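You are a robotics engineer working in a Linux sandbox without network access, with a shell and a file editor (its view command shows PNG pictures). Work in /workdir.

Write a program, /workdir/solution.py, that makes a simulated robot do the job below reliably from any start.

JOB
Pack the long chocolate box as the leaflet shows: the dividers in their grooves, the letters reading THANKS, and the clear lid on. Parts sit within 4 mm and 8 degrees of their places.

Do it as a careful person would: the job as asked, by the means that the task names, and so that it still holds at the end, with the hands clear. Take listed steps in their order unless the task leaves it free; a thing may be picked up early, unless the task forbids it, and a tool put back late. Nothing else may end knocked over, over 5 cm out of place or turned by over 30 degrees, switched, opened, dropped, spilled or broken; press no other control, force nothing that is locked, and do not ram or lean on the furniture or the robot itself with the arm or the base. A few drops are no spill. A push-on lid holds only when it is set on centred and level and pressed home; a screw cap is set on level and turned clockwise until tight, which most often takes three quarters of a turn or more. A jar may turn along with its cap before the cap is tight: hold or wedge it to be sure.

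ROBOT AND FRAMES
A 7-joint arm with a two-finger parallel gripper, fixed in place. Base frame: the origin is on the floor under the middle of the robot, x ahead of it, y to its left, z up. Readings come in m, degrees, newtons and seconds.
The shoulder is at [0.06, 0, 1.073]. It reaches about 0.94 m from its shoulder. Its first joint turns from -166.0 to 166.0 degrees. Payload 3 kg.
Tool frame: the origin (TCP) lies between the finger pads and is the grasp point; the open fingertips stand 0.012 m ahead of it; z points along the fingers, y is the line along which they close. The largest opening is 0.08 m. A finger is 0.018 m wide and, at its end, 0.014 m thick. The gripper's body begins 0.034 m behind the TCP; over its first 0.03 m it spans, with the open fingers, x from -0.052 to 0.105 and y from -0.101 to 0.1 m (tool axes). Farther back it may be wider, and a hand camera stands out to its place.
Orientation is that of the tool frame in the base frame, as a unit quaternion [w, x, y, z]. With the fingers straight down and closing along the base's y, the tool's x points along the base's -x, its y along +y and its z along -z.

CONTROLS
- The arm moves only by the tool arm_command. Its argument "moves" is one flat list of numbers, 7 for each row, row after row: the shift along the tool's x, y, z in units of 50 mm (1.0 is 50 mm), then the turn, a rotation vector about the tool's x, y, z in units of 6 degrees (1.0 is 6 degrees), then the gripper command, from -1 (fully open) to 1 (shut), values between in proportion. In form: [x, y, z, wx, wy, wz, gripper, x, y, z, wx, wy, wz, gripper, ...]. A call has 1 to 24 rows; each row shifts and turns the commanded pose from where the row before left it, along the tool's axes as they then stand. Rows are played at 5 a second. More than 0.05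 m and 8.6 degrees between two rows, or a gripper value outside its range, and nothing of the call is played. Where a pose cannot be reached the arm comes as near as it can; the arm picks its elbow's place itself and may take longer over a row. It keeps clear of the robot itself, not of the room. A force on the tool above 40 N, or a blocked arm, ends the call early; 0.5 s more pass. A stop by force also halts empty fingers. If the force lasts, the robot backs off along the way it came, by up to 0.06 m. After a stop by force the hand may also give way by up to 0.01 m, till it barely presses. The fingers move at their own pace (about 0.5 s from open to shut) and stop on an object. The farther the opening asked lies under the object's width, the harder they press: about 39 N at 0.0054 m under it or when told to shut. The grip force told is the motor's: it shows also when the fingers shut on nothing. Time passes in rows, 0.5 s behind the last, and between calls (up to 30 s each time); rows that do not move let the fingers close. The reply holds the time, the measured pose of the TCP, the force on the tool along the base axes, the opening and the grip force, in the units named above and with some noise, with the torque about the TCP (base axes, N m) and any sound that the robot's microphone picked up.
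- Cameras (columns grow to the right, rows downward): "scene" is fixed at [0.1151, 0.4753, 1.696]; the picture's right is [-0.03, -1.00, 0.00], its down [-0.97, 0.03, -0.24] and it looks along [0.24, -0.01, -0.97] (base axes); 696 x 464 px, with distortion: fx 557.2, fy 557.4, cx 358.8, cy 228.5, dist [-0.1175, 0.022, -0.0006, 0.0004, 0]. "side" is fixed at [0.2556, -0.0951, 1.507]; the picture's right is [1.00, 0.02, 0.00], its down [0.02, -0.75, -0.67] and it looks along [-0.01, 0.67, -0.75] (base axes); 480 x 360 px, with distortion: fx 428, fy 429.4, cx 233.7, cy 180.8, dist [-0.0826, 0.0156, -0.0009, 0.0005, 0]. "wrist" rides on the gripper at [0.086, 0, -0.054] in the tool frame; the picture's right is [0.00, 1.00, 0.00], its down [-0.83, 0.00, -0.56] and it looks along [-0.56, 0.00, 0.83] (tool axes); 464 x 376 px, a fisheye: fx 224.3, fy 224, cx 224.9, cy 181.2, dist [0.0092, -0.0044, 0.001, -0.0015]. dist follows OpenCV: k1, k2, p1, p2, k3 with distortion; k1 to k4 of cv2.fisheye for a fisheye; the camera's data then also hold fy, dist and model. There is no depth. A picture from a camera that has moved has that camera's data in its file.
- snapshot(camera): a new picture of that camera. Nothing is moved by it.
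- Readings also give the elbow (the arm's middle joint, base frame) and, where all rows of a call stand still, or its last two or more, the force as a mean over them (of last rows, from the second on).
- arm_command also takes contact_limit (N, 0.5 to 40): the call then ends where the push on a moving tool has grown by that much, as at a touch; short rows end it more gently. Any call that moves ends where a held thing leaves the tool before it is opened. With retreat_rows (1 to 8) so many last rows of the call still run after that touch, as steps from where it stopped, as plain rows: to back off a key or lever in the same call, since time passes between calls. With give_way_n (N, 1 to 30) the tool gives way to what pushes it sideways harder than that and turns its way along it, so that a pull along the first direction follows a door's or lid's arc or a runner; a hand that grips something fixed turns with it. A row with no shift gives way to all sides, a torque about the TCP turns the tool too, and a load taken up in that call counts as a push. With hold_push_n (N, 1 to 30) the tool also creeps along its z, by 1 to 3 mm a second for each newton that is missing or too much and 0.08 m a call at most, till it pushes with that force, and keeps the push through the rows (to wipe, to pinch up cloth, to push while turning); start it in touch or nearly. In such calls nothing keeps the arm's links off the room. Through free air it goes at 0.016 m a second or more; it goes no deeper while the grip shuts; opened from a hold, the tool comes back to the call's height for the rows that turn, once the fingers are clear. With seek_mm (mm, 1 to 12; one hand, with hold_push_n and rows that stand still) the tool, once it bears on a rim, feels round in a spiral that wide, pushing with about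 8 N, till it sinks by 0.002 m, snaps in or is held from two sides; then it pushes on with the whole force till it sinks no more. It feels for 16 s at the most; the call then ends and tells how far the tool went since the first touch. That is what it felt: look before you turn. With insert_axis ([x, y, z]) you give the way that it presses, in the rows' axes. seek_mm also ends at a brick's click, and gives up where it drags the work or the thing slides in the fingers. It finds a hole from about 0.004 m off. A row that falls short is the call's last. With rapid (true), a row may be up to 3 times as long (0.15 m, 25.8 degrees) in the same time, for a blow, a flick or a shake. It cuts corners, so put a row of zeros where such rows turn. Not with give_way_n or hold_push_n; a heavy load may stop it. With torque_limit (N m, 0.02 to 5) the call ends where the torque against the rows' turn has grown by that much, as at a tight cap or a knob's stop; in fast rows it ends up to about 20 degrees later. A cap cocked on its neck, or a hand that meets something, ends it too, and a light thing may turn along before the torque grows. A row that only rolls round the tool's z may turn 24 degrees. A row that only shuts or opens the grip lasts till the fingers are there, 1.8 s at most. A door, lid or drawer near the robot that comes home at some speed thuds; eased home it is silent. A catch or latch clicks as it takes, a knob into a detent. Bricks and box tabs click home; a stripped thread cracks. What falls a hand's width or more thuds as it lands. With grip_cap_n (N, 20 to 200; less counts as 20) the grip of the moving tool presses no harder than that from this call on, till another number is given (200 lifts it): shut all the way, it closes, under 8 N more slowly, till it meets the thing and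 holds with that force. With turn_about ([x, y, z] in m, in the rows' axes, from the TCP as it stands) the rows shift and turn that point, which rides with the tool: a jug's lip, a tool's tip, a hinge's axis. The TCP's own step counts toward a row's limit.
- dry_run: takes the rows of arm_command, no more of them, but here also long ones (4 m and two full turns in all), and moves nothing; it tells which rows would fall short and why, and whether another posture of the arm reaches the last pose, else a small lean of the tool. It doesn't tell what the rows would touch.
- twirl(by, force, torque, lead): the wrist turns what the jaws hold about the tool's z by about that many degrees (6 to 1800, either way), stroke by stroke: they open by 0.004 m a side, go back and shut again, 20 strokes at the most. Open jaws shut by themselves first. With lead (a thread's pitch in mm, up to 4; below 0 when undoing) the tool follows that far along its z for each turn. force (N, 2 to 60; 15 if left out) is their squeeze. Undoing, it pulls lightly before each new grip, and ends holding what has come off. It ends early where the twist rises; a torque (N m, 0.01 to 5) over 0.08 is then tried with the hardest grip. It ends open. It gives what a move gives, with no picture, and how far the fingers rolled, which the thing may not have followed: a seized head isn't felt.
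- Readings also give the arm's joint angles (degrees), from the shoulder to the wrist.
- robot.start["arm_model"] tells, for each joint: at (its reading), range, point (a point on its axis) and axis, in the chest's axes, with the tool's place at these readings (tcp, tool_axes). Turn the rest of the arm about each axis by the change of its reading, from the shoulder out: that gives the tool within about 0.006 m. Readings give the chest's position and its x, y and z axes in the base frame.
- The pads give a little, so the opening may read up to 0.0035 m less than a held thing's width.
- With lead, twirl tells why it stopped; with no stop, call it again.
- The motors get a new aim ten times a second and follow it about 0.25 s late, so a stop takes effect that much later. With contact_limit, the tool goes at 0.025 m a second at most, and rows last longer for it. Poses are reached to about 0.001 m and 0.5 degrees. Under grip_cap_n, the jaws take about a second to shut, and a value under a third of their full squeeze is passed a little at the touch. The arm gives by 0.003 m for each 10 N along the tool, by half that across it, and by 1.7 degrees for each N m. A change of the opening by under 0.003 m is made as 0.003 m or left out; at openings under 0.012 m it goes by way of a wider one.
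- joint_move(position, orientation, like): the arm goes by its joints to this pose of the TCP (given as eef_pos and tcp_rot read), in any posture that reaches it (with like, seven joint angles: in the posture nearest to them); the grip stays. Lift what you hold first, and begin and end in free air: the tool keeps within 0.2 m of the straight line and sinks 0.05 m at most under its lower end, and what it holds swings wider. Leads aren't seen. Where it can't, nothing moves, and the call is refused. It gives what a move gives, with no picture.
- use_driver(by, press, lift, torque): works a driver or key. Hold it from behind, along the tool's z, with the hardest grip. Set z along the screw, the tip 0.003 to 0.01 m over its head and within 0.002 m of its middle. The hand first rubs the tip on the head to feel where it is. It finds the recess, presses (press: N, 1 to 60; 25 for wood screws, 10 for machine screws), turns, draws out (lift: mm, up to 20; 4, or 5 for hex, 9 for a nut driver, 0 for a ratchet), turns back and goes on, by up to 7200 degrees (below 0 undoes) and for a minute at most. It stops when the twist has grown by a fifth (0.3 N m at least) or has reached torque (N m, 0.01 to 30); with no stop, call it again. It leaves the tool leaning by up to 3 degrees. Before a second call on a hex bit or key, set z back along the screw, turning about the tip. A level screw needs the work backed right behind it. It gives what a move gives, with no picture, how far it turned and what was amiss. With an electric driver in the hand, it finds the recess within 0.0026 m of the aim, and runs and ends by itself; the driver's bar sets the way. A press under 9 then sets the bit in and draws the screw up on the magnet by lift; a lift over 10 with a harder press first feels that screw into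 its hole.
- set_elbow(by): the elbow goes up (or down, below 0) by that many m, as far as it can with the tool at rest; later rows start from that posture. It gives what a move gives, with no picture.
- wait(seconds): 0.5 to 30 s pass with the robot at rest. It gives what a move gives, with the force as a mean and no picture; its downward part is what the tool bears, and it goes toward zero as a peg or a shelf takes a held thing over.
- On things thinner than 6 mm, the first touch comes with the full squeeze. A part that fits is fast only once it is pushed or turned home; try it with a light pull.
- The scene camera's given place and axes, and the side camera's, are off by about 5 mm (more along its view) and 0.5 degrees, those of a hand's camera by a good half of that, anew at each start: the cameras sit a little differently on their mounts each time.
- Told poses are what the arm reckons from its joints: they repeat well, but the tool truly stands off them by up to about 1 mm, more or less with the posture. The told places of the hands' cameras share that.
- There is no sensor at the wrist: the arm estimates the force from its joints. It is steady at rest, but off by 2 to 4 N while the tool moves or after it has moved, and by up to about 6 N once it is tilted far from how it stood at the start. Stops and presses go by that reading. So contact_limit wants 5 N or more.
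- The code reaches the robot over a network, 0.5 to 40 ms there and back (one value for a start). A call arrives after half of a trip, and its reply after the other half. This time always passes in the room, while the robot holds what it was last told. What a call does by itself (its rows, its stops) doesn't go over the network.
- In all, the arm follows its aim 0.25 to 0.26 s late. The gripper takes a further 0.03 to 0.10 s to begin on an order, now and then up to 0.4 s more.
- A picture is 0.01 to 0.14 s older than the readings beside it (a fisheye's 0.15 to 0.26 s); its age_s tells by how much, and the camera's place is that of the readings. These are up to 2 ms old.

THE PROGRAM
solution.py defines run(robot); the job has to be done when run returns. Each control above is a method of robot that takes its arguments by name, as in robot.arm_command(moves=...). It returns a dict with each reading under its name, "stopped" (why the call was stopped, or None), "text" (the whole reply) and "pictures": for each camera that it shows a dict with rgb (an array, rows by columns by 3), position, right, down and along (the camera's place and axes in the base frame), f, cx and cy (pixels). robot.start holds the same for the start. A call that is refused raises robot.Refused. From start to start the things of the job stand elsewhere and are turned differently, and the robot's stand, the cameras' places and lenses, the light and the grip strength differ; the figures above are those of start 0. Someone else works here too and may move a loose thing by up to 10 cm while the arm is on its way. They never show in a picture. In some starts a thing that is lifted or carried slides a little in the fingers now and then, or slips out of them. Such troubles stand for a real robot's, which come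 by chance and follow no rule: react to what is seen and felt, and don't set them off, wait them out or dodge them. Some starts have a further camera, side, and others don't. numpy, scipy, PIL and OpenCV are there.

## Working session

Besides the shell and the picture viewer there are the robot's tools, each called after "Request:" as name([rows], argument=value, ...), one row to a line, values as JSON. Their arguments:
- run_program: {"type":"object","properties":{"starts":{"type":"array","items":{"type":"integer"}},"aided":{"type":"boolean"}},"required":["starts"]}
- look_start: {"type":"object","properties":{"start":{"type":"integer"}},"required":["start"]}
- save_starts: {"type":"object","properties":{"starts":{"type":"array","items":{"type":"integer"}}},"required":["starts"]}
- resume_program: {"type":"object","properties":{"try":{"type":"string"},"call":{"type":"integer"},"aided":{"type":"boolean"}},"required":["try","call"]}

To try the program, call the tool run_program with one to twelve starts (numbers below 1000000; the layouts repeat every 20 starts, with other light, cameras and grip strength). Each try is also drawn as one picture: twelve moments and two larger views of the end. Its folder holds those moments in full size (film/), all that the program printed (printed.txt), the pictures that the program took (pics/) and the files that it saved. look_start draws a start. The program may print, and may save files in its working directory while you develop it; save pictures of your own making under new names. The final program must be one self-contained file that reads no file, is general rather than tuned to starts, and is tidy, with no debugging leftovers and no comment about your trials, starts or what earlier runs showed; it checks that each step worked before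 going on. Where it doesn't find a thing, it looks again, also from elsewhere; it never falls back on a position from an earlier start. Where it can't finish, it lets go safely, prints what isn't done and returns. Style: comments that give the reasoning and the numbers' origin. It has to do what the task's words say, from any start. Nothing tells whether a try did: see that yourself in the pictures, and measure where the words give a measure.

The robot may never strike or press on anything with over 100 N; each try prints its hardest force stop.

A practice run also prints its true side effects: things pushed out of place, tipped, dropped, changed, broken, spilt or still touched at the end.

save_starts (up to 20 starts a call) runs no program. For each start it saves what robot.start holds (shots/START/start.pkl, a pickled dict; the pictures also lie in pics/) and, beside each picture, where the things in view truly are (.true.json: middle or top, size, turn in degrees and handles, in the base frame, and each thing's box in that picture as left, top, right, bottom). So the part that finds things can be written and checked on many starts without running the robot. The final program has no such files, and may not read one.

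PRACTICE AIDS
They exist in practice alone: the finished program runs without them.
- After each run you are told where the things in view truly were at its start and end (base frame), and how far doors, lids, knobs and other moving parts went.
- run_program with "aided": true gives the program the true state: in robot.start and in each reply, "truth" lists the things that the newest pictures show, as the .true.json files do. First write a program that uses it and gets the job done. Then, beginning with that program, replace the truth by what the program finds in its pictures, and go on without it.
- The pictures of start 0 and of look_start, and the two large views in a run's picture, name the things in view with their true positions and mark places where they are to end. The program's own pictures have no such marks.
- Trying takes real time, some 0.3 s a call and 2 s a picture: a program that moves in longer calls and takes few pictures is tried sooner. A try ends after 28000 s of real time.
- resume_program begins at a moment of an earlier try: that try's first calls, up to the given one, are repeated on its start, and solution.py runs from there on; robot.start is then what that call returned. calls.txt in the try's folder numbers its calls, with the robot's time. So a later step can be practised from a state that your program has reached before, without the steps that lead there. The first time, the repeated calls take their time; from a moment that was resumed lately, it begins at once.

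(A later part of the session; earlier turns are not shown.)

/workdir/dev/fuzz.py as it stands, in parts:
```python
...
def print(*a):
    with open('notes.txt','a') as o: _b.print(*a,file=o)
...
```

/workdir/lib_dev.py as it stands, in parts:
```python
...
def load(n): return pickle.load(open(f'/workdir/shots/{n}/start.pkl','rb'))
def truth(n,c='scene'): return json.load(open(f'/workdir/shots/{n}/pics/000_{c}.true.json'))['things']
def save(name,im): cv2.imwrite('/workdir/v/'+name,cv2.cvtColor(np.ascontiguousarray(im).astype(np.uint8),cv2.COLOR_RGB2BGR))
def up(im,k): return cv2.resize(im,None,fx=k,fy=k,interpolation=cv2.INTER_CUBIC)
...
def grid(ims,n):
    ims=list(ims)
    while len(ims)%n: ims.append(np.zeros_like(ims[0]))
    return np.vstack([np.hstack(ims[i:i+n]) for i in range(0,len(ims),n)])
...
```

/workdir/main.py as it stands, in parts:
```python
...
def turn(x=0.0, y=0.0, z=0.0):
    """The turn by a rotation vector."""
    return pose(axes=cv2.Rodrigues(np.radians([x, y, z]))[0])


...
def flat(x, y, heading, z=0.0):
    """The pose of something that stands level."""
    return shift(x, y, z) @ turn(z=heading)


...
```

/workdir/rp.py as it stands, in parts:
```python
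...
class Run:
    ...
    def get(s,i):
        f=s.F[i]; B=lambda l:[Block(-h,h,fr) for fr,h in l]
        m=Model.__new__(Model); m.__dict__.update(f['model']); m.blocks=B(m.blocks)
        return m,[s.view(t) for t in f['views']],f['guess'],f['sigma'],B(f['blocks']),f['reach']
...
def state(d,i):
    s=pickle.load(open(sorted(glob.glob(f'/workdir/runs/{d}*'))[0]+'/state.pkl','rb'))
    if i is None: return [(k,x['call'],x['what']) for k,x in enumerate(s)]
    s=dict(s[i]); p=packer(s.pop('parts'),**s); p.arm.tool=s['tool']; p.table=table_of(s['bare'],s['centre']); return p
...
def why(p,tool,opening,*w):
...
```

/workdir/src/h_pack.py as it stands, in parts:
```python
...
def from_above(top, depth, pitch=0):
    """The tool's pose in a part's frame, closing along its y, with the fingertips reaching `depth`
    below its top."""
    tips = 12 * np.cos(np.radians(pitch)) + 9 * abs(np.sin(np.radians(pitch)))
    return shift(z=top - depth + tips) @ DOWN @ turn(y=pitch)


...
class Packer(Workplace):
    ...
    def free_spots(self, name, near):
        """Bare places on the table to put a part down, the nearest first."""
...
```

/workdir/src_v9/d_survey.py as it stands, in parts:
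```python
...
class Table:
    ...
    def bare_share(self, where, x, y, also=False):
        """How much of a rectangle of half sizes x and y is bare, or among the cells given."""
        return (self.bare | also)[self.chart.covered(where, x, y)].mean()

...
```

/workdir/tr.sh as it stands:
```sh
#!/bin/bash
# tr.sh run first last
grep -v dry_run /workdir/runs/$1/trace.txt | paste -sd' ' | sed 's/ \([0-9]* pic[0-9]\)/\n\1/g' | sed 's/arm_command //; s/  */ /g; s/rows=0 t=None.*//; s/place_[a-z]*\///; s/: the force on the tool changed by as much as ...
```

View /workdir/runs/038_start7/film.png

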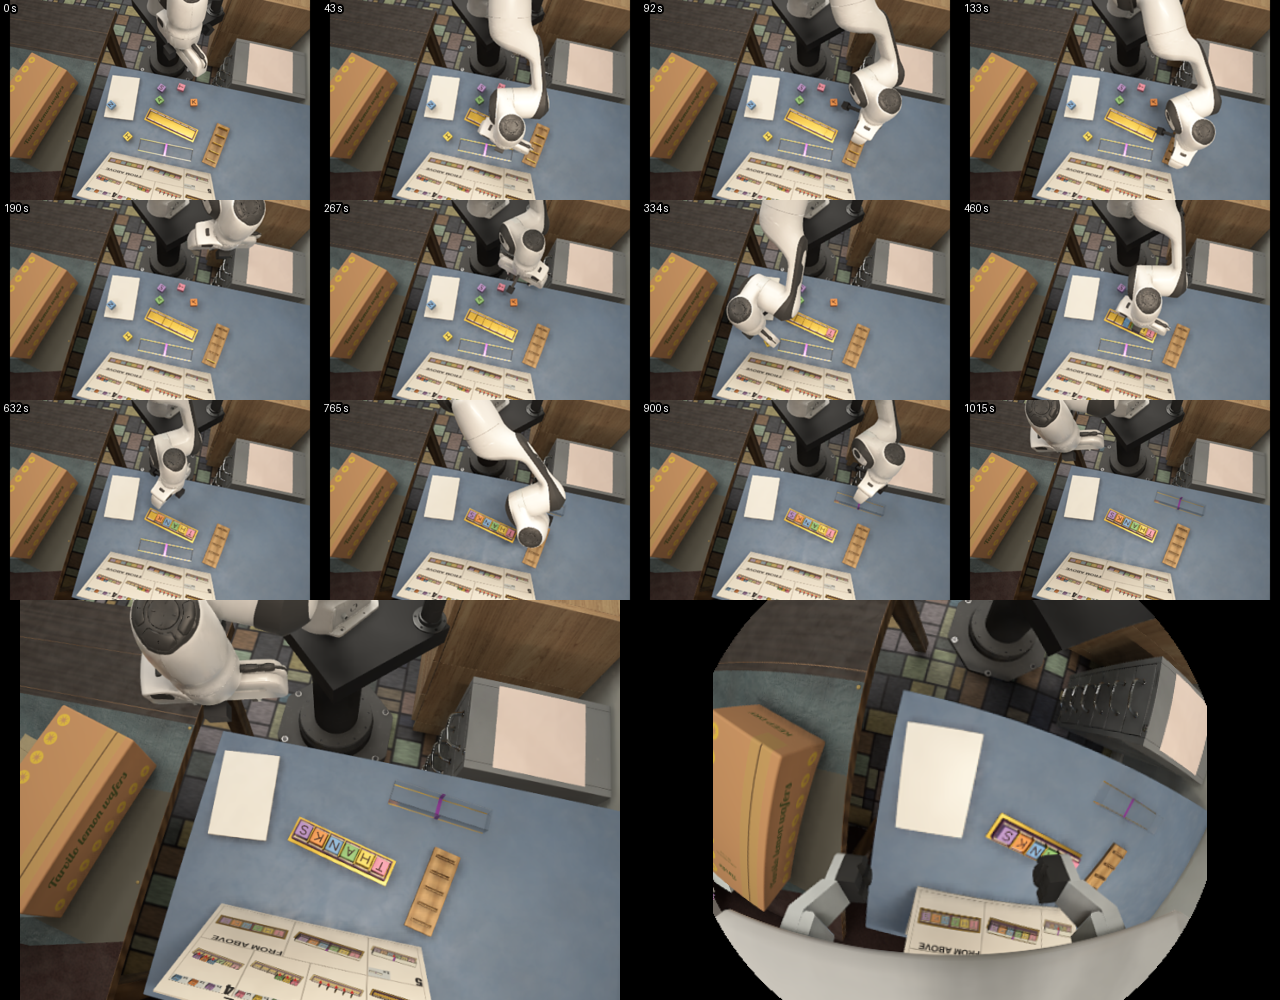

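```bash
cd /workdir && ./tr.sh 038_start7 76 100; cat src/f_arm.py
```

```text
77 pic18 drop/right_lid/survey/look_from/go/_fplay/g rows=7 t=741.8 p=[0.4182, 0.2912, 1.0299] f=[0.4, 1.8, -1.1] w=0.0802 J5=[-4.4, 71.2] miss [0.4 0.4 0.2 0. 0.3 0.1]
78 pic19 snapshot drop/right_lid/survey/look_from/g 
79 pic19 drop/right_lid/set_opening/_fplay/g rows=2 t=746.3 p=[0.4186, 0.2911, 1.0301] f=[0.2, 0.7, -2.0] w=0.0669 J5=[-4.4, 70.7] 
81 pic19 drop/right_lid/go/_fplay/g rows=15 t=749.9 p=[0.4161, 0.6231, 0.7958] f=[1.2, 1.9, -1.3] w=0.0669 J5=[-24.1, 25.8] miss [-0.4 -0.8 -0.6 0.2 -0.1 0. ]
82 pic19 drop/right_lid/pick/descend/_fplay/g rows=3 t=751.0 p=[0.4162, 0.6226, 0.7762] f=[0.4, 2.5, -0.3] w=0.0669 J5=[-24.8, 24.4] miss [ 0.2 -0.5 -0.2 0.2 -0.1 0.2]
83 pic19 drop/right_lid/pick/descend/_fplay/g rows=6 t=752.7 p=[0.4158, 0.623, 0.7526] f=[1.7, 1.1, -0.2] w=0.0669 J5=[-25.5, 22.9] miss [-0.4 -0.4 -0.5 0.2 -0.1 0.2]
84 pic19 drop/right_lid/pick/take/set_opening/_fplay/g rows=2 t=754.2 p=[0.4157, 0.6231, 0.7527] f=[1.4, 1.3, -0.1] w=0.0517 J5=[-25.5, 22.9] 
85 pic19 drop/right_lid/lift/_fplay/g rows=4 t=755.5 p=[0.4158, 0.6234, 0.7955] f=[0.5, 1.9, -2.2] w=0.0517 J5=[-24.4, 25.9] miss [-0.3 -0.3 -0.4 0. 0. 0. ]
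87 pic19 drop/right_lid/lower/go/_fplay/g rows=8 t=757.6 p=[0.1324, 0.5927, 0.7953] f=[1.5, 0.9, -1.0] w=0.0517 J5=[-3.8, 61.4] miss [ 0.2 0.6 0. -0.1 0.2 -0.1]
88 pic19 drop/right_lid/lower/_fplay/g rows=2 t=758.6 p=[0.1325, 0.5925, 0.7758] f=[-2.2, 0.8, -0.9] w=0.0517 J5=[-4.5, 60.1] miss [ 0.5 0.2 0.5 0.1 0.2 -0.1]
89 pic19 drop/right_lid/lower/_fplay/g rows=6 t=760.3 p=[0.1324, 0.5935, 0.7625] f=[0.2, 0.4, -0.6] w=0.0517 J5=[-5.0, 59.3] miss [-0.5 0.2 -0.2 0.1 0.1 -0. ]
90 pic19 drop/right_lid/release/set_opening/_fplay/g rows=2 t=761.2 p=[0.1325, 0.5936, 0.7626] f=[0.2, 0.4, 0.0] w=0.0616 J5=[-5.0, 59.3] 
91 pic19 drop/right_lid/release/_fplay/g rows=13 t=764.3 p=[0.1685, 0.6212, 0.7672] f=[-1.4, 0.4, -0.3] w=0.0616 J5=[-5.7, 66.3] miss [ 0.5 0. -0.1 0.1 0.1 -0. ]
92 pic19 drop/right_lid/release/lift/_fplay/g rows=3 t=765.4 p=[0.169, 0.6213, 0.7949] f=[0.0, 1.3, -0.9] w=0.0616 J5=[-4.9, 67.9] miss [ 0.2 -0.4 -0.2 0. 0. 0. ]
93 pic19 drop/right_lid/set_opening/_fplay/g rows=2 t=766.5 p=[0.169, 0.6213, 0.7948] f=[-0.1, 1.2, -0.9] w=0.0798 J5=[-4.9, 67.9] 
95 pic19 drop/right_lid/_fml/measure_lid/close_views/look_from/go/_fplay/g rows=7 t=768.5 p=[0.1392, 0.6602, 0.8099] f=[1.7, 1.4, -1.0] w=0.0798 J5=[-26.2, 43.2] miss [ 0.3 -0.2 0.1 -0.1 0.2 -0. ]
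96 pic20 snapshot drop/right_lid/_fml/measure_lid/close_views/look_from/g 
98 pic20 drop/right_lid/_fml/measure_lid/close_views/look_from/go/_fplay/g rows=5 t=770.0 p=[0.0503, 0.5945, 0.8108] f=[0.9, 1.7, -0.6] w=0.0798 J5=[-27.4, 35.5] miss [ 0. 0.3 -0.8 -0.1 0.2 -0. ]
99 pic21 snapshot drop/right_lid/_fml/measure_lid/close_views/look_from/g 

# ------------------------------------------------------------------------------------------ arm

def polar(tool):
    """A tool pose as (radius, azimuth, height, spin, pitch, roll). The spin is the heading of the
    tool's x less the azimuth. The last joint can't go round: it leaves out spins of 25 to 80."""
    heading, pitch, roll = Rotation.from_matrix((tool @ DOWN)[:3, :3]).as_euler('ZYX', degrees=True)
    towards = azimuth(tool[:3, 3])
    return np.array([np.linalg.norm((tool[:3, 3] - SHOULDER)[:2]), towards, tool[2, 3],
                     (heading - towards - 52) % 360 + 52, -pitch, roll])


def from_polar(radius, towards, height, spin, pitch, roll):
    return (flat(*SHOULDER[:2], towards) @ flat(radius, 0, spin, height) @ DOWN @ turn(y=pitch) @ turn(x=roll))


def wrist_of(tool):
    """The wrist's centre: 207 mm behind the TCP and 88 mm off the tool's axis, on the robot's side."""
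    behind = apply(tool, (0, 0, -207))
    inward = SHOULDER - behind
    inward -= tool[:3, 2] * (inward @ tool[:3, 2])
    return behind + 88 * inward / np.linalg.norm(inward)


def in_reach(tool):
    """A quick test, with the links of the arm's model: 327 and 393 mm. Folded, they put the wrist
    205 mm from the shoulder; the hand tips outward by 33 degrees past the forearm at the most."""
    radius, towards, _, spin, _, _ = polar(tool)
    wrist = wrist_of(tool) - SHOULDER
    span = np.linalg.norm(wrist)
    if not (205 < span < 712 and 85 < spin < 380):
        return False
    forearm = 12 + np.degrees(np.arccos((393 ** 2 + span ** 2 - 327 ** 2) / (2 * 393 * span)) - np.arcsin(wrist[2] / span))
    dip = np.degrees(np.arccos(tool[:3, 2] @ flat(0, 0, towards)[:3, 0]))
    # The hand has to stay 100 mm from the middle of the robot's base.
    return dip > forearm - 28 and (
        radius > 300 or np.linalg.norm(apply(tool, HAND)[:, :2] - SHOULDER[:2], axis=1).min() > 100)


# What stands out behind the fingers: the body, the camera on its bracket, and the flange.
HAND = np.vstack([Block((-34, -101, -110), (34, 101, -34)).surface(12),
                  Block((-52, -45, -90), (105, 45, -34)).surface(12),
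                  Block((-50, -50, -260), (50, 50, -110)).surface(35)])
# The wrist and the end of the forearm, around the wrist's centre: x points away from the robot.
FOREARM = Block((-200, -130, -60), (60, 130, 60)).surface(30)


@lru_cache(None)
def finger_points(opening):
    return np.vstack([block.surface(6) for block in hand_blocks(opening)[1:]])


class Surroundings:
    """What the hand has to keep clear of: low things, the tall leaflet, the parts being worked on,
    which only the fingers may come near, and whatever stands beside the table."""

    def __init__(self, low, tall, worked, table):
        self.low, self.tall, self.worked, self.table = low, tall, worked, table

    def clear(self, tool, opening, held=None):
        body, fingers = apply(tool, HAND), apply(tool, finger_points(opening))
        points = np.vstack([body, fingers] + ([held.moved(tool).surface(10)] if held else []))
        # Low down, the hand juts out over the edge by no more than it takes to get a letter there.
        if self.table and self.table.overhang(points[points[:, 2] < 160]).max(initial=0) > 115:
            return False
        wrist = wrist_of(tool)
        forearm = apply(flat(*wrist[:2], azimuth(wrist), wrist[2]), FOREARM)
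        # The leaflet is given more room than the rest, since it is only measured from afar.
        tests = ((self.low, points[points[:, 2] < 50], 2), (self.worked, body[body[:, 2] < 50], 2),
                 (self.tall, np.vstack([points, forearm]), 7))
        return fingers[:, 2].min() > 1 and body[:, 2].min() > 6 and all(
            block.gap(near).min(initial=99) > room for blocks, near, room in tests for block in blocks)


GRIP_FORCE = 20         # N, the gentlest grip there is: the parts are card, chocolate and thin plastic
EMPTY = 0.7             # the opening of shut fingers reads 0.2, and 1.5 on a divider
CARRY_HEIGHT = 72       # of the TCP; what it holds then passes 12 mm over the tallest loose part


class Arm:
    """Moves the tool to poses. It ends some 0.5 mm off the commanded one; about half of such a miss
    lasts and half is chance, so the next move takes out half of it."""

    def __init__(self, robot):
        self.robot, self.opening = robot, 80
        self.read(robot.start)
        self.origin = self.tool         # where the next move is reckoned from

    def read(self, reply):
        w, x, y, z = reply['tcp_rot']
        self.tool = pose(np.multiply(reply['eef_pos'], 1000) - (0, 0, TABLE_HEIGHT),
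                         Rotation.from_quat([x, y, z, w]).as_matrix())
        self.width = 1000 * reply['grip_width']
        roll, bend = reply['joint angles'][4:6]
        self.flipped = abs(roll) > 110 and bend < -12       # the forearm rolled over, the wrist bent back

    def row(self, change):
        six = six_of(change)
        return [*six[:3] / 50, *six[3:] / 6, 1 - self.opening / 40]

    def play(self, rows, **limits):
        """Play rows; returns why the arm stopped short, or None."""
        for first in range(0, len(rows), 24):
            try:
                reply = self.robot.arm_command(moves=[float(x) for row in rows[first:first + 24] for x in row],
                                               grip_cap_n=GRIP_FORCE, **limits)
            except self.robot.Refused as refusal:
                raise Trouble(f'the arm refused: {refusal}') from refusal
            self.read(reply)
            if reply['stopped']:
                self.origin = self.tool
                return reply['stopped']
        return None

    def move(self, *goals, stride=45, touch=None):
        """Go straight from goal to goal, by `stride` mm a row. With `touch` (N) the move ends at a
        contact, and then returns False."""
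        rows, here = [], self.origin
        for goal in goals:
            start, six = here, six_of(inv(here) @ goal)
            count = int(max(np.linalg.norm(six[:3]) / stride, np.linalg.norm(six[3:]) / min(8, stride))) + 1
            for i in range(count):
                there = start @ step(six * (i + 1) / count)
                rows.append(self.row(inv(here) @ there))
                here = there
        stopped = self.play(rows + [self.row(np.eye(4))], **({'contact_limit': touch} if touch else {}))
        short = not stopped and distance(self.tool, here) > 8
        self.origin = self.tool if stopped or short else here @ step(six_of(inv(here) @ self.tool) / 2)
        if 'left the tool' in (stopped or '') or self.opening == 0 and self.width < EMPTY:
            raise Slipped('the part slipped out of the fingers')
        if stopped and not (touch and 'as much as was asked' in stopped):
            raise Trouble(f'the arm stopped: {stopped}')
        if short:
            raise Trouble('the arm fell short')
        return not stopped

    def set_opening(self, opening):
        self.opening = min(opening, 80)
        self.play([self.row(np.eye(4))] * 2)

    def unflip(self):
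        """Near the robot a tipped hand can make the wrist flip over, and then little is in reach.
        A move by the joints turns it back, rising all the way to a pose higher than the leaflet."""
        towards = azimuth(self.tool[:3, 3])
        for radius, height in product((350, 420), (380, 440)):
            goal = from_polar(radius, towards, height, 180, 0, 0)
            x, y, z, w = Rotation.from_matrix(goal[:3, :3]).as_quat()
            with suppress(self.robot.Refused):
                self.read(self.robot.joint_move(position=((goal[:3, 3] + (0, 0, TABLE_HEIGHT)) / 1000).tolist(),
                                                orientation=[w, x, y, z], like=[towards, -30, 0, 150, 0, 60, 0]))
                self.origin = self.tool
                return

    def accepts(self, goals):
        """Whether the arm itself finds the whole way in reach."""
        rows = [self.row(inv(a) @ b) for a, b in zip([self.tool, *goals], goals)]
        try:
            return not self.robot.dry_run(moves=[float(x) for row in rows for x in row]).get('would fall short')
        except self.robot.Refused:
            return False

    def routes(self, goal, around, held=None):
        """Free ways to a pose, the lowest first. They swing round the shoulder, so that the last
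        joint never has to pass its stop, and draw in towards the robot where the leaflet is near.
        The hand makes its large turns 340 mm or more from the shoulder, clear of the robot's body."""
        start, end = polar(self.tool), polar(goal)
        end[1] = start[1] + wrap(end[1] - start[1])
        turning = np.abs(end - start)[3:].max() > 30
        for height, inward in ((CARRY_HEIGHT, 0), (CARRY_HEIGHT, 50), (100, 0), (100, 100), (140, 50),
                               (140, 150), (220, 100), (330, 0)):
            corners = [start, start.copy(), start.copy(), end.copy(), end.copy(), end]
            for corner in corners[1:-1]:
                corner[2] = max(corner[2], height)
            for corner in corners[2:-2]:
                corner[0] = max(corner[0] - inward, 340 if inward or turning else 0)
            way = []
            for a, b in zip(corners, corners[1:]):
                units = np.abs(b - a) * (1 / 60, a[0] / 57.3 / 60, 1 / 120, 1 / 21, 1 / 15, 1 / 15)
                count = int(np.ceil(np.linalg.norm(units) - 0.02))
                way += [from_polar(*(a + (b - a) * (i + 1) / count)) for i in range(count)]
            if all(around.clear(tool, self.opening, held) for tool in way):
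                yield way or [goal]

    def way_to(self, goal, around, held=None):
        return next((way for way in self.routes(goal, around, held)
                     if self.accepts(way[::-1][::len(way) // 24 + 1][::-1])), None)
```

```bash
cd /workdir && cat dev/log.py dev/fuzz.py dev/fcar.py; cat rp.py
```

```text
import pickle as _pk, traceback as _tb, copy as _cp
_LOG=[]; _N=[0]; _CALL=[0]
_look=Workplace.look
def _lk(self,*a,**k):
    v=_look(self,*a,**k); _N[0]+=1; v.number=_N[0]; v.opening=self.arm.width; v.gain=np.median(v.rgb[100:250,100:350].reshape(-1,3)/np.maximum(v.picture['rgb'][100:250,100:350].reshape(-1,3),1),0); return v
Workplace.look=_lk
_mv=Arm.move
def _move(self,*g,**k):
    try: return _mv(self,*g,**k)
    finally:
        with open('trace.txt','a') as o: o.write(f"      miss {six_of(inv(g[-1])@self.tool).round(1)}\n")
Arm.move=_move
_fit=fit
def fit(model,views,guess,sigma,blocks=(),reach=8):
    vs=[(v.number,v.opening,v.mount.copy(),v.gain) for v in views]
    r=_fit(model,views,guess,sigma,blocks,reach)
    _LOG.append(dict(model=dict(model.__dict__,blocks=[(b.frame,b.half) for b in model.blocks]),views=vs,guess=guess,sigma=sigma,blocks=[(b.frame,b.half) for b in blocks],reach=reach,out=r,caller='/'.join(f.name for f in _tb.extract_stack()[-4:-1])))
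    return r
_STATE=[]
_att=Packer.attempt
def attempt(self,action,*a):
    _STATE.append(dict(call=_CALL[0],what=(action.__name__,*a),parts=dict(self.parts),grooves=set(self.grooves),cells=set(self.cells),slots=set(self.slots),mount=self.mount,tool=self.arm.tool,bare=self.table and self.table.bare,centre=self.centre))
    return _att(self,action,*a)
Packer.attempt=attempt
_run=run
class _R:
    def __init__(s,r): s._r=r; s.start=r.start; s.Refused=r.Refused
    def __getattr__(s,n):
        def f(**k):
            r=getattr(s._r,n)(**k); _CALL[0]+=1
            with open('trace.txt','a') as o:
                o.write(f"{_CALL[0]} pic{_N[0]+(n=='snapshot')} {n} {'/'.join(f.name for f in _tb.extract_stack()[7:-1] if f.name not in ('attempt','_move','play','_lk','look','<genexpr>'))} rows={len(k.get('moves',[]))//7} t={r.get('time_s')} p={r.get('eef_pos')} f={r.get('force')} w={r.get('grip_width')} J5={(r.get('joint angles') or [0]*7)[4:6]} {r.get('stopped') or ''} {r['text'][:200] if r.get('would fall short') else ''} {r.get('sound') or r.get('sounds') or ''}\n")
            return r
        return f
def run(robot):
    np.set_printoptions(suppress=True,linewidth=200)
    open('trace.txt','w').close()
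    try: _run(_R(robot))
    finally: _pk.dump(_LOG,open('fits.pkl','wb')); _pk.dump(_STATE,open('state.pkl','wb'))
_P=[None]; _COUNT=[None]; _DATA=[]; _SEEN=set()
def _truths(robot,name):
    return [t for t in robot._r.snapshot(camera='wrist')['truth'] if name in t['name']]
_play=Arm.play
def _fplay(self,rows,**limits):
    p=_P[0]
    if _COUNT[0] is not None and p.held and self.opening==0:
        n=_COUNT[0]
        if n<len(rows):
            _COUNT[0]=None; g=1-min(self.width+12,80)/40
            _play(self,rows[:n]+[r[:6]+[g] for r in rows[n:n+1]],**limits); self.origin=self.tool
            print('  DROP',p.held,self.tool[:3,3].round(),'call',_CALL[0])
            return 'the held thing left the tool'
        _COUNT[0]-=len(rows)
    return _play(self,rows,**limits)
Arm.play=_fplay
_lk2=Workplace.look
_LAST=[None]
class _R2(_R):
    def __getattr__(s,n):
        f=_R.__getattr__(s,n)
        def g(**k):
            r=f(**k)
            if n=='snapshot': _LAST[0]=r.get('truth'); _TR[_N[0]+1]=r.get('truth')
            if _CALL[0]>3000: raise SystemError('too many calls')
            return r
        return g
_TR={}
def _near(at,name='card divider'):
    T=[t for k in range(_N[0]-3,_N[0]+1) for t in _TR.get(k) or [] if t['name']==name]
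    if not T: return None
    c=min(T,key=lambda t:np.linalg.norm(np.array(t['centre'])*1e3-(0,0,720)-at))
    return (np.array(c['centre'])*1e3-(0,0,720)-at).round(1).tolist(),c.get('tilt')
_md=Workplace.measure_divider
def _fmd(self,*a):
    e=dict(first=_N[0]+1,call=_CALL[0],parts=dict(self.parts),grooves=set(self.grooves),slots=set(self.slots),mount=self.mount); _DATA.append(e)
    try:
        c=e['card']=_md(self,*a); print('   card',apply(inv(self.parts['box']),c[:3,3]).round(),'lean',np.degrees(np.arcsin(c[2,1])).round(),'xup',np.degrees(np.arcsin(c[2,0])).round(),'pics',e['first'],_N[0],'miss',_near(c[:3,3]),_SC); _SC.clear(); return c
    finally: e['last']=_N[0]
Workplace.measure_divider=_fmd
import builtins as _b
def print(*a):
    with open('notes.txt','a') as o: _b.print(*a,file=o)
def run(robot):
    np.set_printoptions(suppress=True,linewidth=200)
    open('trace.txt','w').close(); open('notes.txt','w').close()
    try: _main(_R2(robot))
    finally:
        for n,x in (('fits',_LOG),('state',_STATE),('data',_DATA),('truth',_TR)): _pk.dump(x,open(n+'.pkl','wb'))
_bo=best_of
_SC=[]
def best_of(r):
    r=_bo(r); n=_tb.extract_stack()[-2].name
    if n=='divider_near': _SC.append(round(float(r[1]),2))
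    if n=='place_divider': print('   seat',round(float(r[1]),2),_near(r[0][:3,3]))
    return r
for _n in ('plan_by_faces','plan_by_edges'):
    def _w(n):
        f=getattr(Packer,n)
        def g(self,card,*a):
            r=f(self,card,*a)
            if r is not None and _tb.extract_stack()[-2].name!='plan_by_edges': print('     ',n[8:],round(tilt_of(r[1])) if len(r)==2 else '','@%d'%_CALL[0])
            return r
        setattr(Packer,n,g)
    _w(_n)
_tk=Packer.take
def _ftk(self,name,*a):
    _tk(self,name,*a)
    key=(name,len(self.grooves) if name=='divider' else 0)
    if key not in _SEEN and name!='rack':
        _SEEN.add(key)
        if name=='lid' or _RNG[0].random()<0.45: _COUNT[0]=int(_RNG[0].integers(2,17))
Packer.take=_ftk
_rl=Packer.release
def _frl(self,*o): _COUNT[0]=None; _rl(self,*o)
Packer.release=_frl
_RNG=[None]
_at2=Packer.attempt
def _fat(self,action,*a):
    r=_at2(self,action,*a)
    if _RNG[0] is None and r: _RNG[0]=np.random.default_rng(int(abs(self.parts['box'][0,3])*100))
    if r: print('done',a[0] if len(a)==1 else 'x',_CALL[0])
    return r
Packer.attempt=_fat
def _main(robot):
    p=_P[0]=Packer(robot); _b.print('UNDONE',p.pack())
from lib_dev import *
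import main as M
from main import *
np.set_printoptions(suppress=True,linewidth=200)
class Run:
    def __init__(s,d):
        s.d=sorted(glob.glob(f'/workdir/runs/{d}*'))[0]; s.P=pics(s.d); f=glob.glob(s.d+'/**/fits.pkl',recursive=True); s.F=pickle.load(open(f[0],'rb')) if f else []
    def view(s,t):
        v=View(s.P[t[0]],t[1],t[2],t[3]); v.number=t[0]; return v
    def get(s,i):
        f=s.F[i]; B=lambda l:[Block(-h,h,fr) for fr,h in l]
        m=Model.__new__(Model); m.__dict__.update(f['model']); m.blocks=B(m.blocks)
        return m,[s.view(t) for t in f['views']],f['guess'],f['sigma'],B(f['blocks']),f['reach']
    def list(s,a=0,b=None):
        for i,f in list(enumerate(s.F))[a:b]: print(i,f['caller'],[t[0] for t in f['views']],len(f['model']['points']),round(f['out'][1],2),six_of(inv(f['guess'])@f['out'][0]).round(1),'z',f['out'][0][2,3].round(1))
def overlay(m,v,W,blocks=(),k=3,pad=25,size=None):
    im=up(v.rgb.clip(0,255).astype(np.uint8),k).copy()
    i,px,n,sl=edge_profiles(m,v,W,blocks,2)
    if len(i):
        off,f=nearest_edges(sl,2)
        for p,o,ok in zip(px,off,f): cv2.circle(im,(int((p[0]+.5)*k*16-8),int((p[1]+.5)*k*16-8)),20,(0,255,0) if ok and abs(o)<.9 else (255,0,0),-1,cv2.LINE_AA,4)
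    else: px=v.project(W[None,:3,3])
    if size:
        c=((px.min(0)+px.max(0))/2*k).astype(int); im=cv2.copyMakeBorder(im,size[1],size[1],size[0],size[0],0); im=im[c[1]+size[1]//2:c[1]+size[1]*3//2,c[0]+size[0]//2:c[0]+size[0]*3//2].copy()
    cv2.putText(im,str(getattr(v,'number','')),(4,16),0,.55,(255,255,0),1)
    return im
def shows(r,idx,k=2.5,size=(800,500),cols=2):
    ims=[]
    for i in idx:
        m,vs,g,s,b,_=r.get(i); ims.append(overlay(m,vs[-1],r.F[i]['out'][0],b,k,size=size))
    save('a.png',grid(ims,cols))
class FakeArm:
    opening=80
def packer(parts,**k):
    p=Packer.__new__(Packer); p.arm=FakeArm(); p.parts=Parts(parts); p.grooves=set(); p.cells=set(); p.slots=set(range(5)); p.held=p.grip=p.table=None; p.__dict__.update(k); return p
def state(d,i):
    s=pickle.load(open(sorted(glob.glob(f'/workdir/runs/{d}*'))[0]+'/state.pkl','rb'))
    if i is None: return [(k,x['call'],x['what']) for k,x in enumerate(s)]
    s=dict(s[i]); p=packer(s.pop('parts'),**s); p.arm.tool=s['tool']; p.table=table_of(s['bare'],s['centre']); return p
def table_of(bare,centre):
    if bare is None: return None
    t=Table.__new__(Table); t.chart=Chart([],centre); t.bare=bare; t.sides=ConvexHull(t.chart.xy[bare]).equations; return t
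def why(p,tool,opening,*w):
    a=p.around(*w); out=set()
    for t in (tool,hover(tool)):
        body=apply(t,HAND); f=apply(t,finger_points(opening)); pts=np.vstack([body,f])
        wr=wrist_of(t); fa=apply(flat(*wr[:2],azimuth(wr),wr[2]),FOREARM)
        if not in_reach(t): out.add('reach')
        if a.table and a.table.overhang(pts[pts[:,2]<160]).max(initial=0)>115: out.add('edge')
        if min(b.gap(np.vstack([pts,fa])).min() for b in a.tall)<=7: out.add('leaflet')
        if f[:,2].min()<=1: out.add('tips')
        if body[:,2].min()<=6: out.add('body')
        for n in p.parts:
            if n!='leaflet' and min(b.gap(body if n in w else pts).min() for b in p.blocks(n))<=2: out.add(n)
    return '+'.join(sorted(out))
def layouts():
    L={}
    for f in sorted(glob.glob('/workdir/runs/0[3-9]*/state.pkl')):
        d=f.split('/')[-2]
        try:
            if len(state(d,None))>1: state(d,1); L[int(d.split('start')[1])%20]=d
        except Exception: pass
    return dict(sorted(L.items()))
```

```bash
cd /workdir && python -c "
from rp import *
r=Run('038_start7')
save('a.png',grid([up(r.P[i]['rgb'],1.5) for i in (13,16,20,23)],2))
import pickle
T=pickle.load(open(r.d+'/truth.pkl','rb'))
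for k in (13,14,15,16,20,21,22,23,24,25,26):
    print(k,[(t['centre'],t.get('tilt'),t.get('turn'),t.get('size')) for t in T.get(k) or [] if 'lid' in t['name']])
"; sed -n 120,175p src/e_loose.py; grep -n "LID" src/c_parts.py
```

```text
13 [([0.419, 0.623, 0.736], 180, None, [0.222, 0.05, 0.032])]
14 [([0.419, 0.623, 0.736], 180, None, [0.222, 0.05, 0.032])]
15 [([0.419, 0.623, 0.736], 180, None, [0.222, 0.05, 0.032])]
16 [([0.419, 0.623, 0.736], 180, None, [0.222, 0.05, 0.032])]
20 []
21 []
22 []
23 []
24 []
25 []
26 []
def improve(clues, guesses):
    """The best of each lot of guesses, improved by chance steps, each with its score."""
    def scores_of(cards, blur):
        return np.mean([clue.scores(cards, blur) for clue in clues], 0)

    cards, freedoms = map(np.array, zip(*((card, freedom) for lot, freedom in guesses
                                          for card in lot[np.argsort(-scores_of(lot, 2.5))[:12]])))
    random = np.random.default_rng(0)
    for blur, spread in [(2.5, 1.4)] * 4 + [(1.5, 0.7)] * 5 + [(0.8, 0.35)] * 5 + [(0.8, 0.15)] * 4:
        changes = (freedoms[:, None] * np.vstack([np.zeros(6), random.normal(size=(80, 6)) * spread])).reshape(-1, 6)
        trials = cards.repeat(81, 0) @ poses(changes[:, :3], Rotation.from_rotvec(changes[:, 3:] / 12))
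        scores = scores_of(trials, blur).reshape(-1, 81)
        cards = trials[81 * np.arange(len(cards)) + scores.argmax(1)]
    # The freer a guess is, the better it can suit chance edges.
    return list(zip(cards, scores.max(1) - 0.02 * freedoms.sum(1)))


# ------------------------------------------------------------------------- measuring a fallen lid

# Points on the ribbon, over the lid's top and down its sides, each with the axis of its normal.
RIBBON_SPOTS, RIBBON_AXES = map(np.array, zip(
    *(((x, y, LID[2]), 2) for x in (-2.5, 2.5) for y in np.linspace(-22.5, 22.5, 10)),
    *(((x, y, z), 1) for x in (-2.5, 2.5) for y in (-LID[1], LID[1]) for z in np.linspace(-13.5, 13.5, 6))))
LINE_SPOTS = np.array([(x, y, LID[2]) for x in np.linspace(-105, 105, 16) for y in (-23.5, 23.5)])


class LidClues:
    """Like Clues, for the lid however it lies: the ribbon's colour, and thin gold lines."""

    def __init__(self, view):
        self.view = view
        ribbon = ramp(view.hue[..., 0], 0.15, 0.35) * ramp(view.hue[..., 1], 0.4, 0.55)
        self.layers = np.dstack([1.4 * ribbon - 0.4, gold_lines(view)]).astype(np.float32)

    def scores(self, lids, blur):
        layers = cv2.GaussianBlur(self.layers, (0, 0), blur)
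        ribbon, lines = (sample(layers, self.view.project(lids[:, None, :3, 3] + spots @ lids[:, :3, :3].transpose(0, 2, 1)))
                         for spots in (RIBBON_SPOTS, LINE_SPOTS))
        towards = np.einsum('nk,nkj->nj', self.view.camera[:3, 3] - lids[:, :3, 3], lids[:, :3, :3])
        areas = np.abs(towards[:, RIBBON_AXES]) / np.linalg.norm(towards, axis=1, keepdims=True)
        # It can't be sunk into the table, and more likely has a corner on it than not.
        foot = lids[:, 2, 3] - np.abs(lids[:, 2, :3]) @ LID
        return (areas * ribbon[..., 0]).mean(1) + lines[..., 1].mean(1) - np.maximum(0.002 * foot, -0.01 * foot)


def lid_guesses(clues, near):
    """Like loose_guesses, around the spot that has the ribbon's colour in all the views: a lot for
    each eighth of a turn about the lid's length."""
    spots = np.mgrid[-150:150:3, -150:150:3, 0:66:3].reshape(3, 100, -1).transpose(1, 2, 0) + (*near[:2], 0)
    votes = sum(sample(cv2.GaussianBlur(clue.layers[..., 0], (0, 0), 4), clue.view.project(spots)) for clue in clues)
    random, count = np.random.default_rng(0), 10000
    for roll in range(0, 360, 45):
        angles = random.uniform((0, -15, roll), (180, 15, roll + 45), (count, 3))
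        turns = Rotation.from_euler('ZYX', angles, degrees=True)
        middles = spots.reshape(-1, 3)[votes.argmax()] - turns.apply(random.choice(RIBBON_SPOTS, count))
        yield poses(middles, turns), (1, 1, 1, 0.7, 0.3, 0.3)
10:LID = np.array([111.0, 25.0, 16.0])
42:    x, y, z = LID
100:LID_LINES, RIBBON = map(Model, lid_edges())
101:LID_MODEL = Model(sum(lid_edges(), []))
121:    where, _ = fit(LID_LINES, [view], guess, sigma, blocks, 20)
123:    where, share = fit(LID_MODEL, [view], where, np.minimum(sigma, (1, 0.5, 0.5, 0.2, 0.3, 0.3)), blocks, 3)
```

View /workdir/v/a.png

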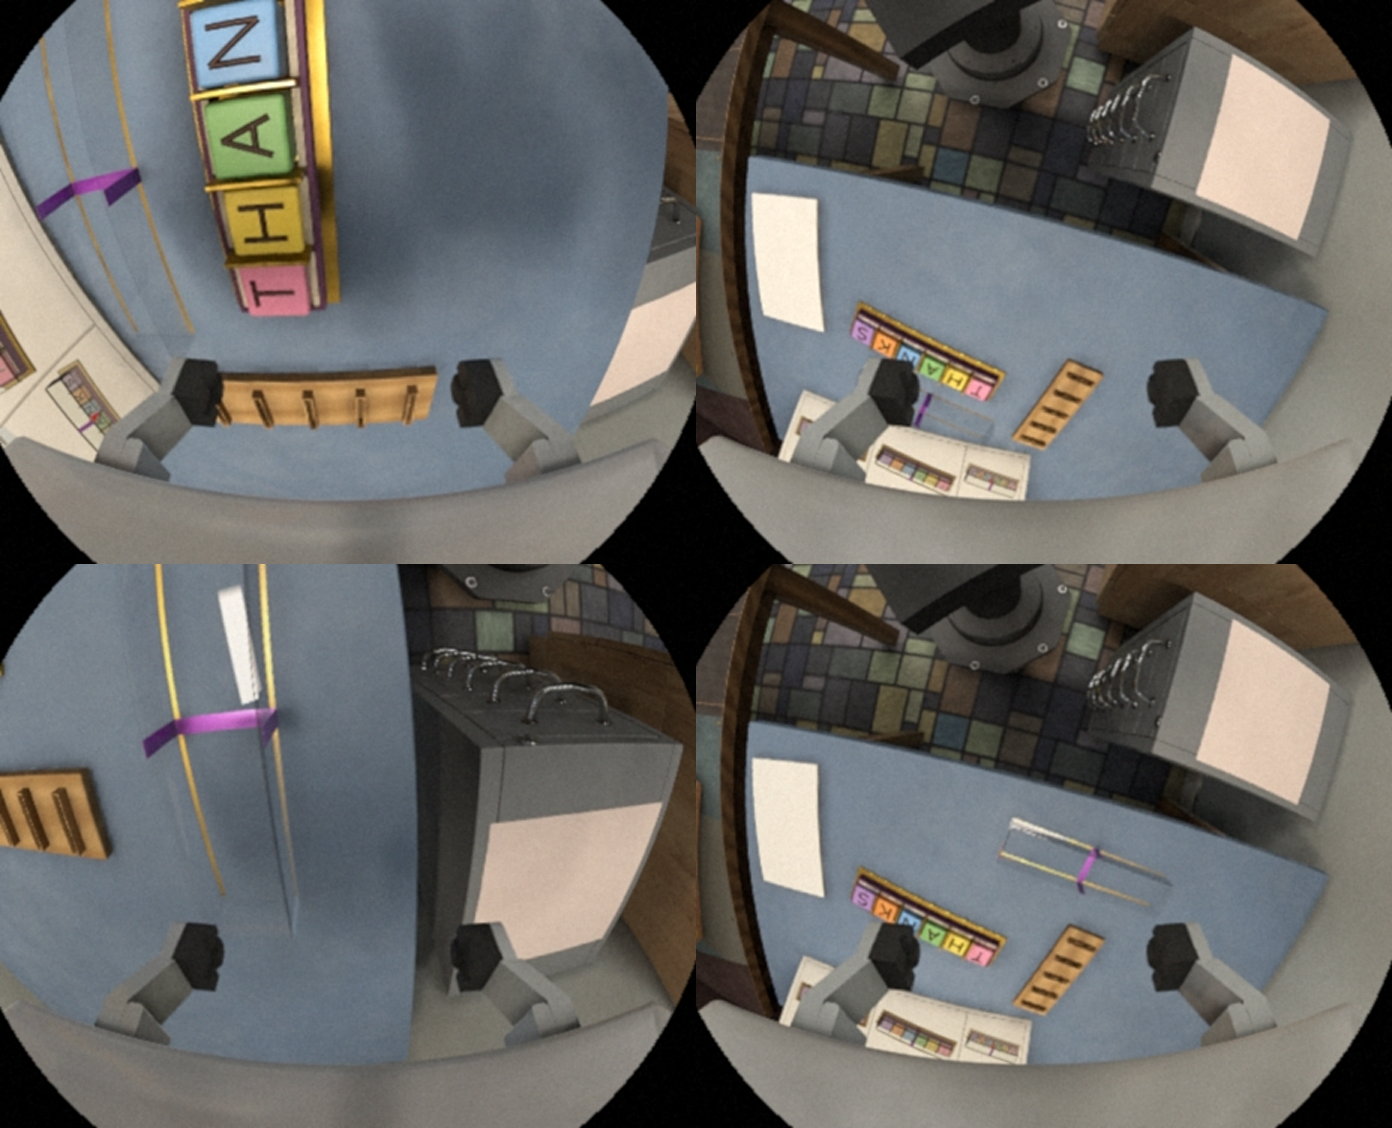

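```bash
cd /workdir && cat src/d_survey.py | sed -n 1,110p
```

```text
# --------------------------------------------------------------------------------------- survey

def table_gain(view, centre):
    """Gains for red, green and blue that give the table top its usual colour. The table is the
    commonest colour around the middle of the work."""
    grid = np.mgrid[-250:250:5, -250:250:5, 0:1].reshape(3, 100, 100).transpose(1, 2, 0) + (*centre, 0)
    pixels, seen = view.project(grid), view.sees(grid)
    colours, hues = sample(view.rgb, pixels)[seen], sample(view.hue, pixels)[seen]
    bluish = hues[:, 1] - hues[:, 0] > np.percentile(hues[:, 1] - hues[:, 0], 80) - 0.08
    return TABLE_RGB / np.median(colours[bluish], 0)


def likeness(view, name, width):
    """How like the named colour each pixel is, from 0 to 1."""
    return np.exp(-0.5 * ((view.hue - np.float32(HUES[name])) ** 2).sum(-1) / width ** 2)


def whiteness(view):
    return ramp(likeness(view, 'white', 0.12), 0.1, 0.5) * ramp(view.channel('light'), 100, 140)


def tableness(view):
    return ramp(likeness(view, 'table', 0.08), 0.2, 0.6) * ramp(view.channel('light'), 30, 50)


def gold_lines(view):
    yellow = view.channel('yellow')
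    return ramp(cv2.GaussianBlur(yellow, (0, 0), 0.7) - cv2.medianBlur(yellow, 5), 2, 12)


def letter_colour(view, letter, darkest=30):
    """How surely a pixel is the letter's. Its glossy sides take on much of the table's colour, so
    half the way to its hue is enough, unless that is the very hue of another letter."""
    least = 55 if letter == 'N' else 40
    rival = np.max([likeness(view, other, 0.1) for other in WORD if other != letter], 0)
    return (ramp(view.channel(letter), least - 10, least + 10) * (1 - ramp(rival, 0.2, 0.5))
            * ramp(view.channel('light'), darkest, 1.5 * darkest))


class Chart:
    """The table seen from straight above, put together from several views."""
    CELL, REACH = 2.5, 600

    def __init__(self, views, centre):
        self.views, self.origin = views, np.subtract(centre, self.REACH)
        line = np.arange(0, 2 * self.REACH, self.CELL)
        self.xy = np.stack(np.meshgrid(line, line), -1) + self.origin
        self.blocks, self.lookups = [], {}

    def hide(self, blocks):
        self.blocks, self.lookups = self.blocks + blocks, {}

    def lookup(self, view, height):
        """The pixel and the weight of each cell, worked out on a coarser grid."""
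        size = self.xy.shape[:2]
        coarse = cv2.resize(self.xy, None, fx=0.25, fy=0.25, interpolation=cv2.INTER_AREA)
        points = np.dstack([coarse, np.full(coarse.shape[:2], height)])
        seen = view.sees(points, self.blocks + [block.grown(4) for block in view.hand])
        # Things far out in a picture are small and seen from the side: they count less.
        weight = seen * (300 / np.linalg.norm(points - view.camera[:3, 3], axis=-1)) ** 4
        return cv2.resize(view.project(points), size), cv2.resize(weight, size)

    def layer(self, measure, height):
        """A measure of the pictures at that height, as a mean of the views that see the spot."""
        if height not in self.lookups:
            self.lookups[height] = [self.lookup(view, height) for view in self.views]
        total = sum(sample(measure(view).astype(np.float32), pixels) * weight
                    for view, (pixels, weight) in zip(self.views, self.lookups[height]))
        return (total / (sum(weight for _, weight in self.lookups[height]) + 1e-3)).astype(np.float32)

    def covered(self, where, x, y):
        """The cells under a rectangle of half sizes x and y."""
        return (np.abs((self.xy - where[:2, 3]) @ levelled(where)[:2, :2]) < (x, y)).all(-1)

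    def peaks(self, score, count, apart):
        """The cells and scores of the best places, each some mm from the better ones."""
        score, found = score.copy(), []
        for _ in range(count):
            cell = np.unravel_index(score.argmax(), score.shape)
            found.append((cell, score[cell]))
            score[np.linalg.norm(self.xy - self.xy[cell], axis=-1) < apart] = -np.inf
        return found

    def match(self, probes, span, count=3):
        """The level poses that suit a template best. A probe is (layer, weight, rectangles); the
        layer's mean over the rectangles (x0, x1, y0, y1) goes into the score with that weight."""
        size = len(self.xy)
        best, angles = np.full((size, size), -np.inf), np.zeros((size, size))
        for angle in np.arange(0, span, 3.0):
            matrix = cv2.getRotationMatrix2D((size / 2, size / 2), angle, 1)
            score = np.zeros((size, size), np.float32)
            for layer, weight, rectangles in probes:
                turned = cv2.warpAffine(layer, matrix, (size, size))
                for rectangle in rectangles:
                    x0, x1, y0, y1 = np.round(np.divide(rectangle, self.CELL)).astype(int)
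                    mean = cv2.blur(turned, (x1 - x0 + 1, y1 - y0 + 1), anchor=(0, 0))
                    score += weight / len(rectangles) * np.roll(mean, (-y0, -x0), (0, 1))
            score = cv2.warpAffine(score, matrix, (size, size), flags=cv2.WARP_INVERSE_MAP)
            angles[score > best] = angle
            best = np.maximum(best, score)
        return [flat(*self.xy[cell], angles[cell]) for cell, _ in self.peaks(best, count, 25)]

    def find(self, model, probes, least, span=180, height=0.0):
        """The best match whose edges then fit the pictures too, or None."""
        for guess in self.match(probes, span):
            where, share = fit(model, self.views, guess @ shift(z=height), (5, 5, 2, 0, 0, 2), self.blocks, 6)
            if share > least:
                return where
        return None
```

```bash
cd /workdir && sed -n 110,180p src/d_survey.py; cat > t.py <<'E'
from rp import *
import time
print(state('038_start7',None))
p=state('038_start7',2)
box=p.parts['box']
for at in ([-34,92],[-156,-180]):
    lid=box@flat(*at,0,16)@turn(x=180); p.parts['lid']=lid
    print(lid[:3,3], [why(p,lid@turn(x=180)@turn(z=s)@from_above(16,12),62,'lid') for s in (0,180)])
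    S=p.free_spots('lid',lid[:2,3])
    print([sum(p.table.bare_share(flat(*s,a),121,75)>.98 for a in range(0,180,15)) for s in S])
E
python t.py
```

```text
        return None


def block_probes(layer, x, y):
    """A template: the layer is high on a rectangle, and low along its sides and ends."""
    return [(layer, 1, [(-x, x, -y, y)]),
            (layer, -0.5, [(-x, x, y + 5, y + 12), (-x, x, -y - 12, -y - 5)]),
            (layer, -0.5, [(x + 5, x + 12, -y, y), (-x - 12, -x - 5, -y, y)])]


def find_leaflet(chart):
    white, table = chart.layer(whiteness, 0), chart.layer(tableness, 0)
    return chart.find(LEAFLET, [(white, 1.5, [(-205, 205, 5, 30)]), (table, 0.5, [(-205, 205, -20, -5)]),
                                (white, -1, [(-205, 205, -20, -5)]),
                                (white, -0.7, [(218, 240, 0, 20), (-240, -218, 0, 20)])], 0.75, 360)


def find_box(chart, taken):
    solid = chart.layer(lambda view: 1 - np.maximum(tableness(view), whiteness(view)), 10)
    gold = chart.layer(lambda view: ramp(-view.hue[..., 1], 0.35, 0.7), 10)
    return chart.find(BOX, block_probes(solid * ~taken, 115, 29) + block_probes(0.5 * gold, 115, 29), 0.42)


def find_rack(chart, taken):
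    warm = chart.layer(lambda view: ramp(view.hue[..., 0] - view.hue[..., 1], 0.1, 0.4), 10)
    return chart.find(RACK, block_probes(warm * ~taken, 30, 90), 0.55)


def find_lid(chart, taken):
    lines = chart.layer(gold_lines, 32) * ~taken
    ribbon = chart.layer(lambda view: ramp(view.channel('violet'), 20, 50), 32)
    return chart.find(LID_MODEL, [(lines, 1, [(-108, 108, 22, 25), (-108, 108, -25, -22)]),
                                  (lines, -1, [(-108, 108, -15, 15)]), (ribbon, 0.3, [(-3, 3, -22, 22)])],
                      0.4, height=LID[2])


class Table:
    """The table top as far as it shows: the convex outline of its bare patches."""

    def __init__(self, chart):
        """Those are the blue patches larger than any tile of the floor."""
        labels, _ = ndimage.label(ndimage.binary_opening(chart.layer(tableness, 0) > 0.6, np.ones((3, 3))))
        self.chart = chart
        self.bare = (labels > 0) & (np.bincount(labels.ravel())[labels] * chart.CELL ** 2 > 80 ** 2)
        if not self.bare.any():
            raise Trouble('the table is not to be seen')
        self.sides = ConvexHull(chart.xy[self.bare]).equations

    def overhang(self, points):
        """How far points are beyond the edge, below 0 inside."""
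        return (points[..., :2] @ self.sides[:, :2].T + self.sides[:, 2]).max(-1)

    def bare_share(self, where, x, y, also=False):
        """How much of a rectangle of half sizes x and y is bare, or among the cells given."""
        return (self.bare | also)[self.chart.covered(where, x, y)].mean()

    def open_spots(self, room):
        """Spots 20 mm apart with that much bare table all round."""
        clearing = ndimage.distance_transform_edt(self.bare) * self.chart.CELL
        return self.chart.xy[::8, ::8][clearing[::8, ::8] > room]


def letter_patches(chart, letter, allowed):
    """Likely places of a letter, the best first: letter-sized patches of its colour."""
    colour = chart.layer(lambda view: letter_colour(view, letter), 22)
    inner, outer = cv2.blur(colour, (11, 11)), cv2.blur(colour, (27, 27))
    score = (inner - 1.5 * outer) * allowed
    return [chart.xy[cell] for cell, value in chart.peaks(score, 3, 40) if value > 0.15]

[(0, 1, ('survey',)), (1, 24, ('drop', np.int64(22))), (2, 55, ('drop', np.int64(38)))]
[418.21217855 623.70562191  16.00001172] ['leaflet', 'leaflet+reach']
[np.int64(0), np.int64(0), np.int64(0), np.int64(4), np.int64(2), np.int64(0), np.int64(0), np.int64(0), np.int64(0), np.int64(1), np.int64(0), np.int64(3), np.int64(0), np.int64(0)]
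[122.57702934 585.39297973  16.00000725] ['', 'reach']
[np.int64(3), np.int64(2), np.int64(0), np.int64(0), np.int64(0), np.int64(3), np.int64(1), np.int64(1), np.int64(0), np.int64(0), np.int64(1), np.int64(0), np.int64(0), np.int64(4)]
```

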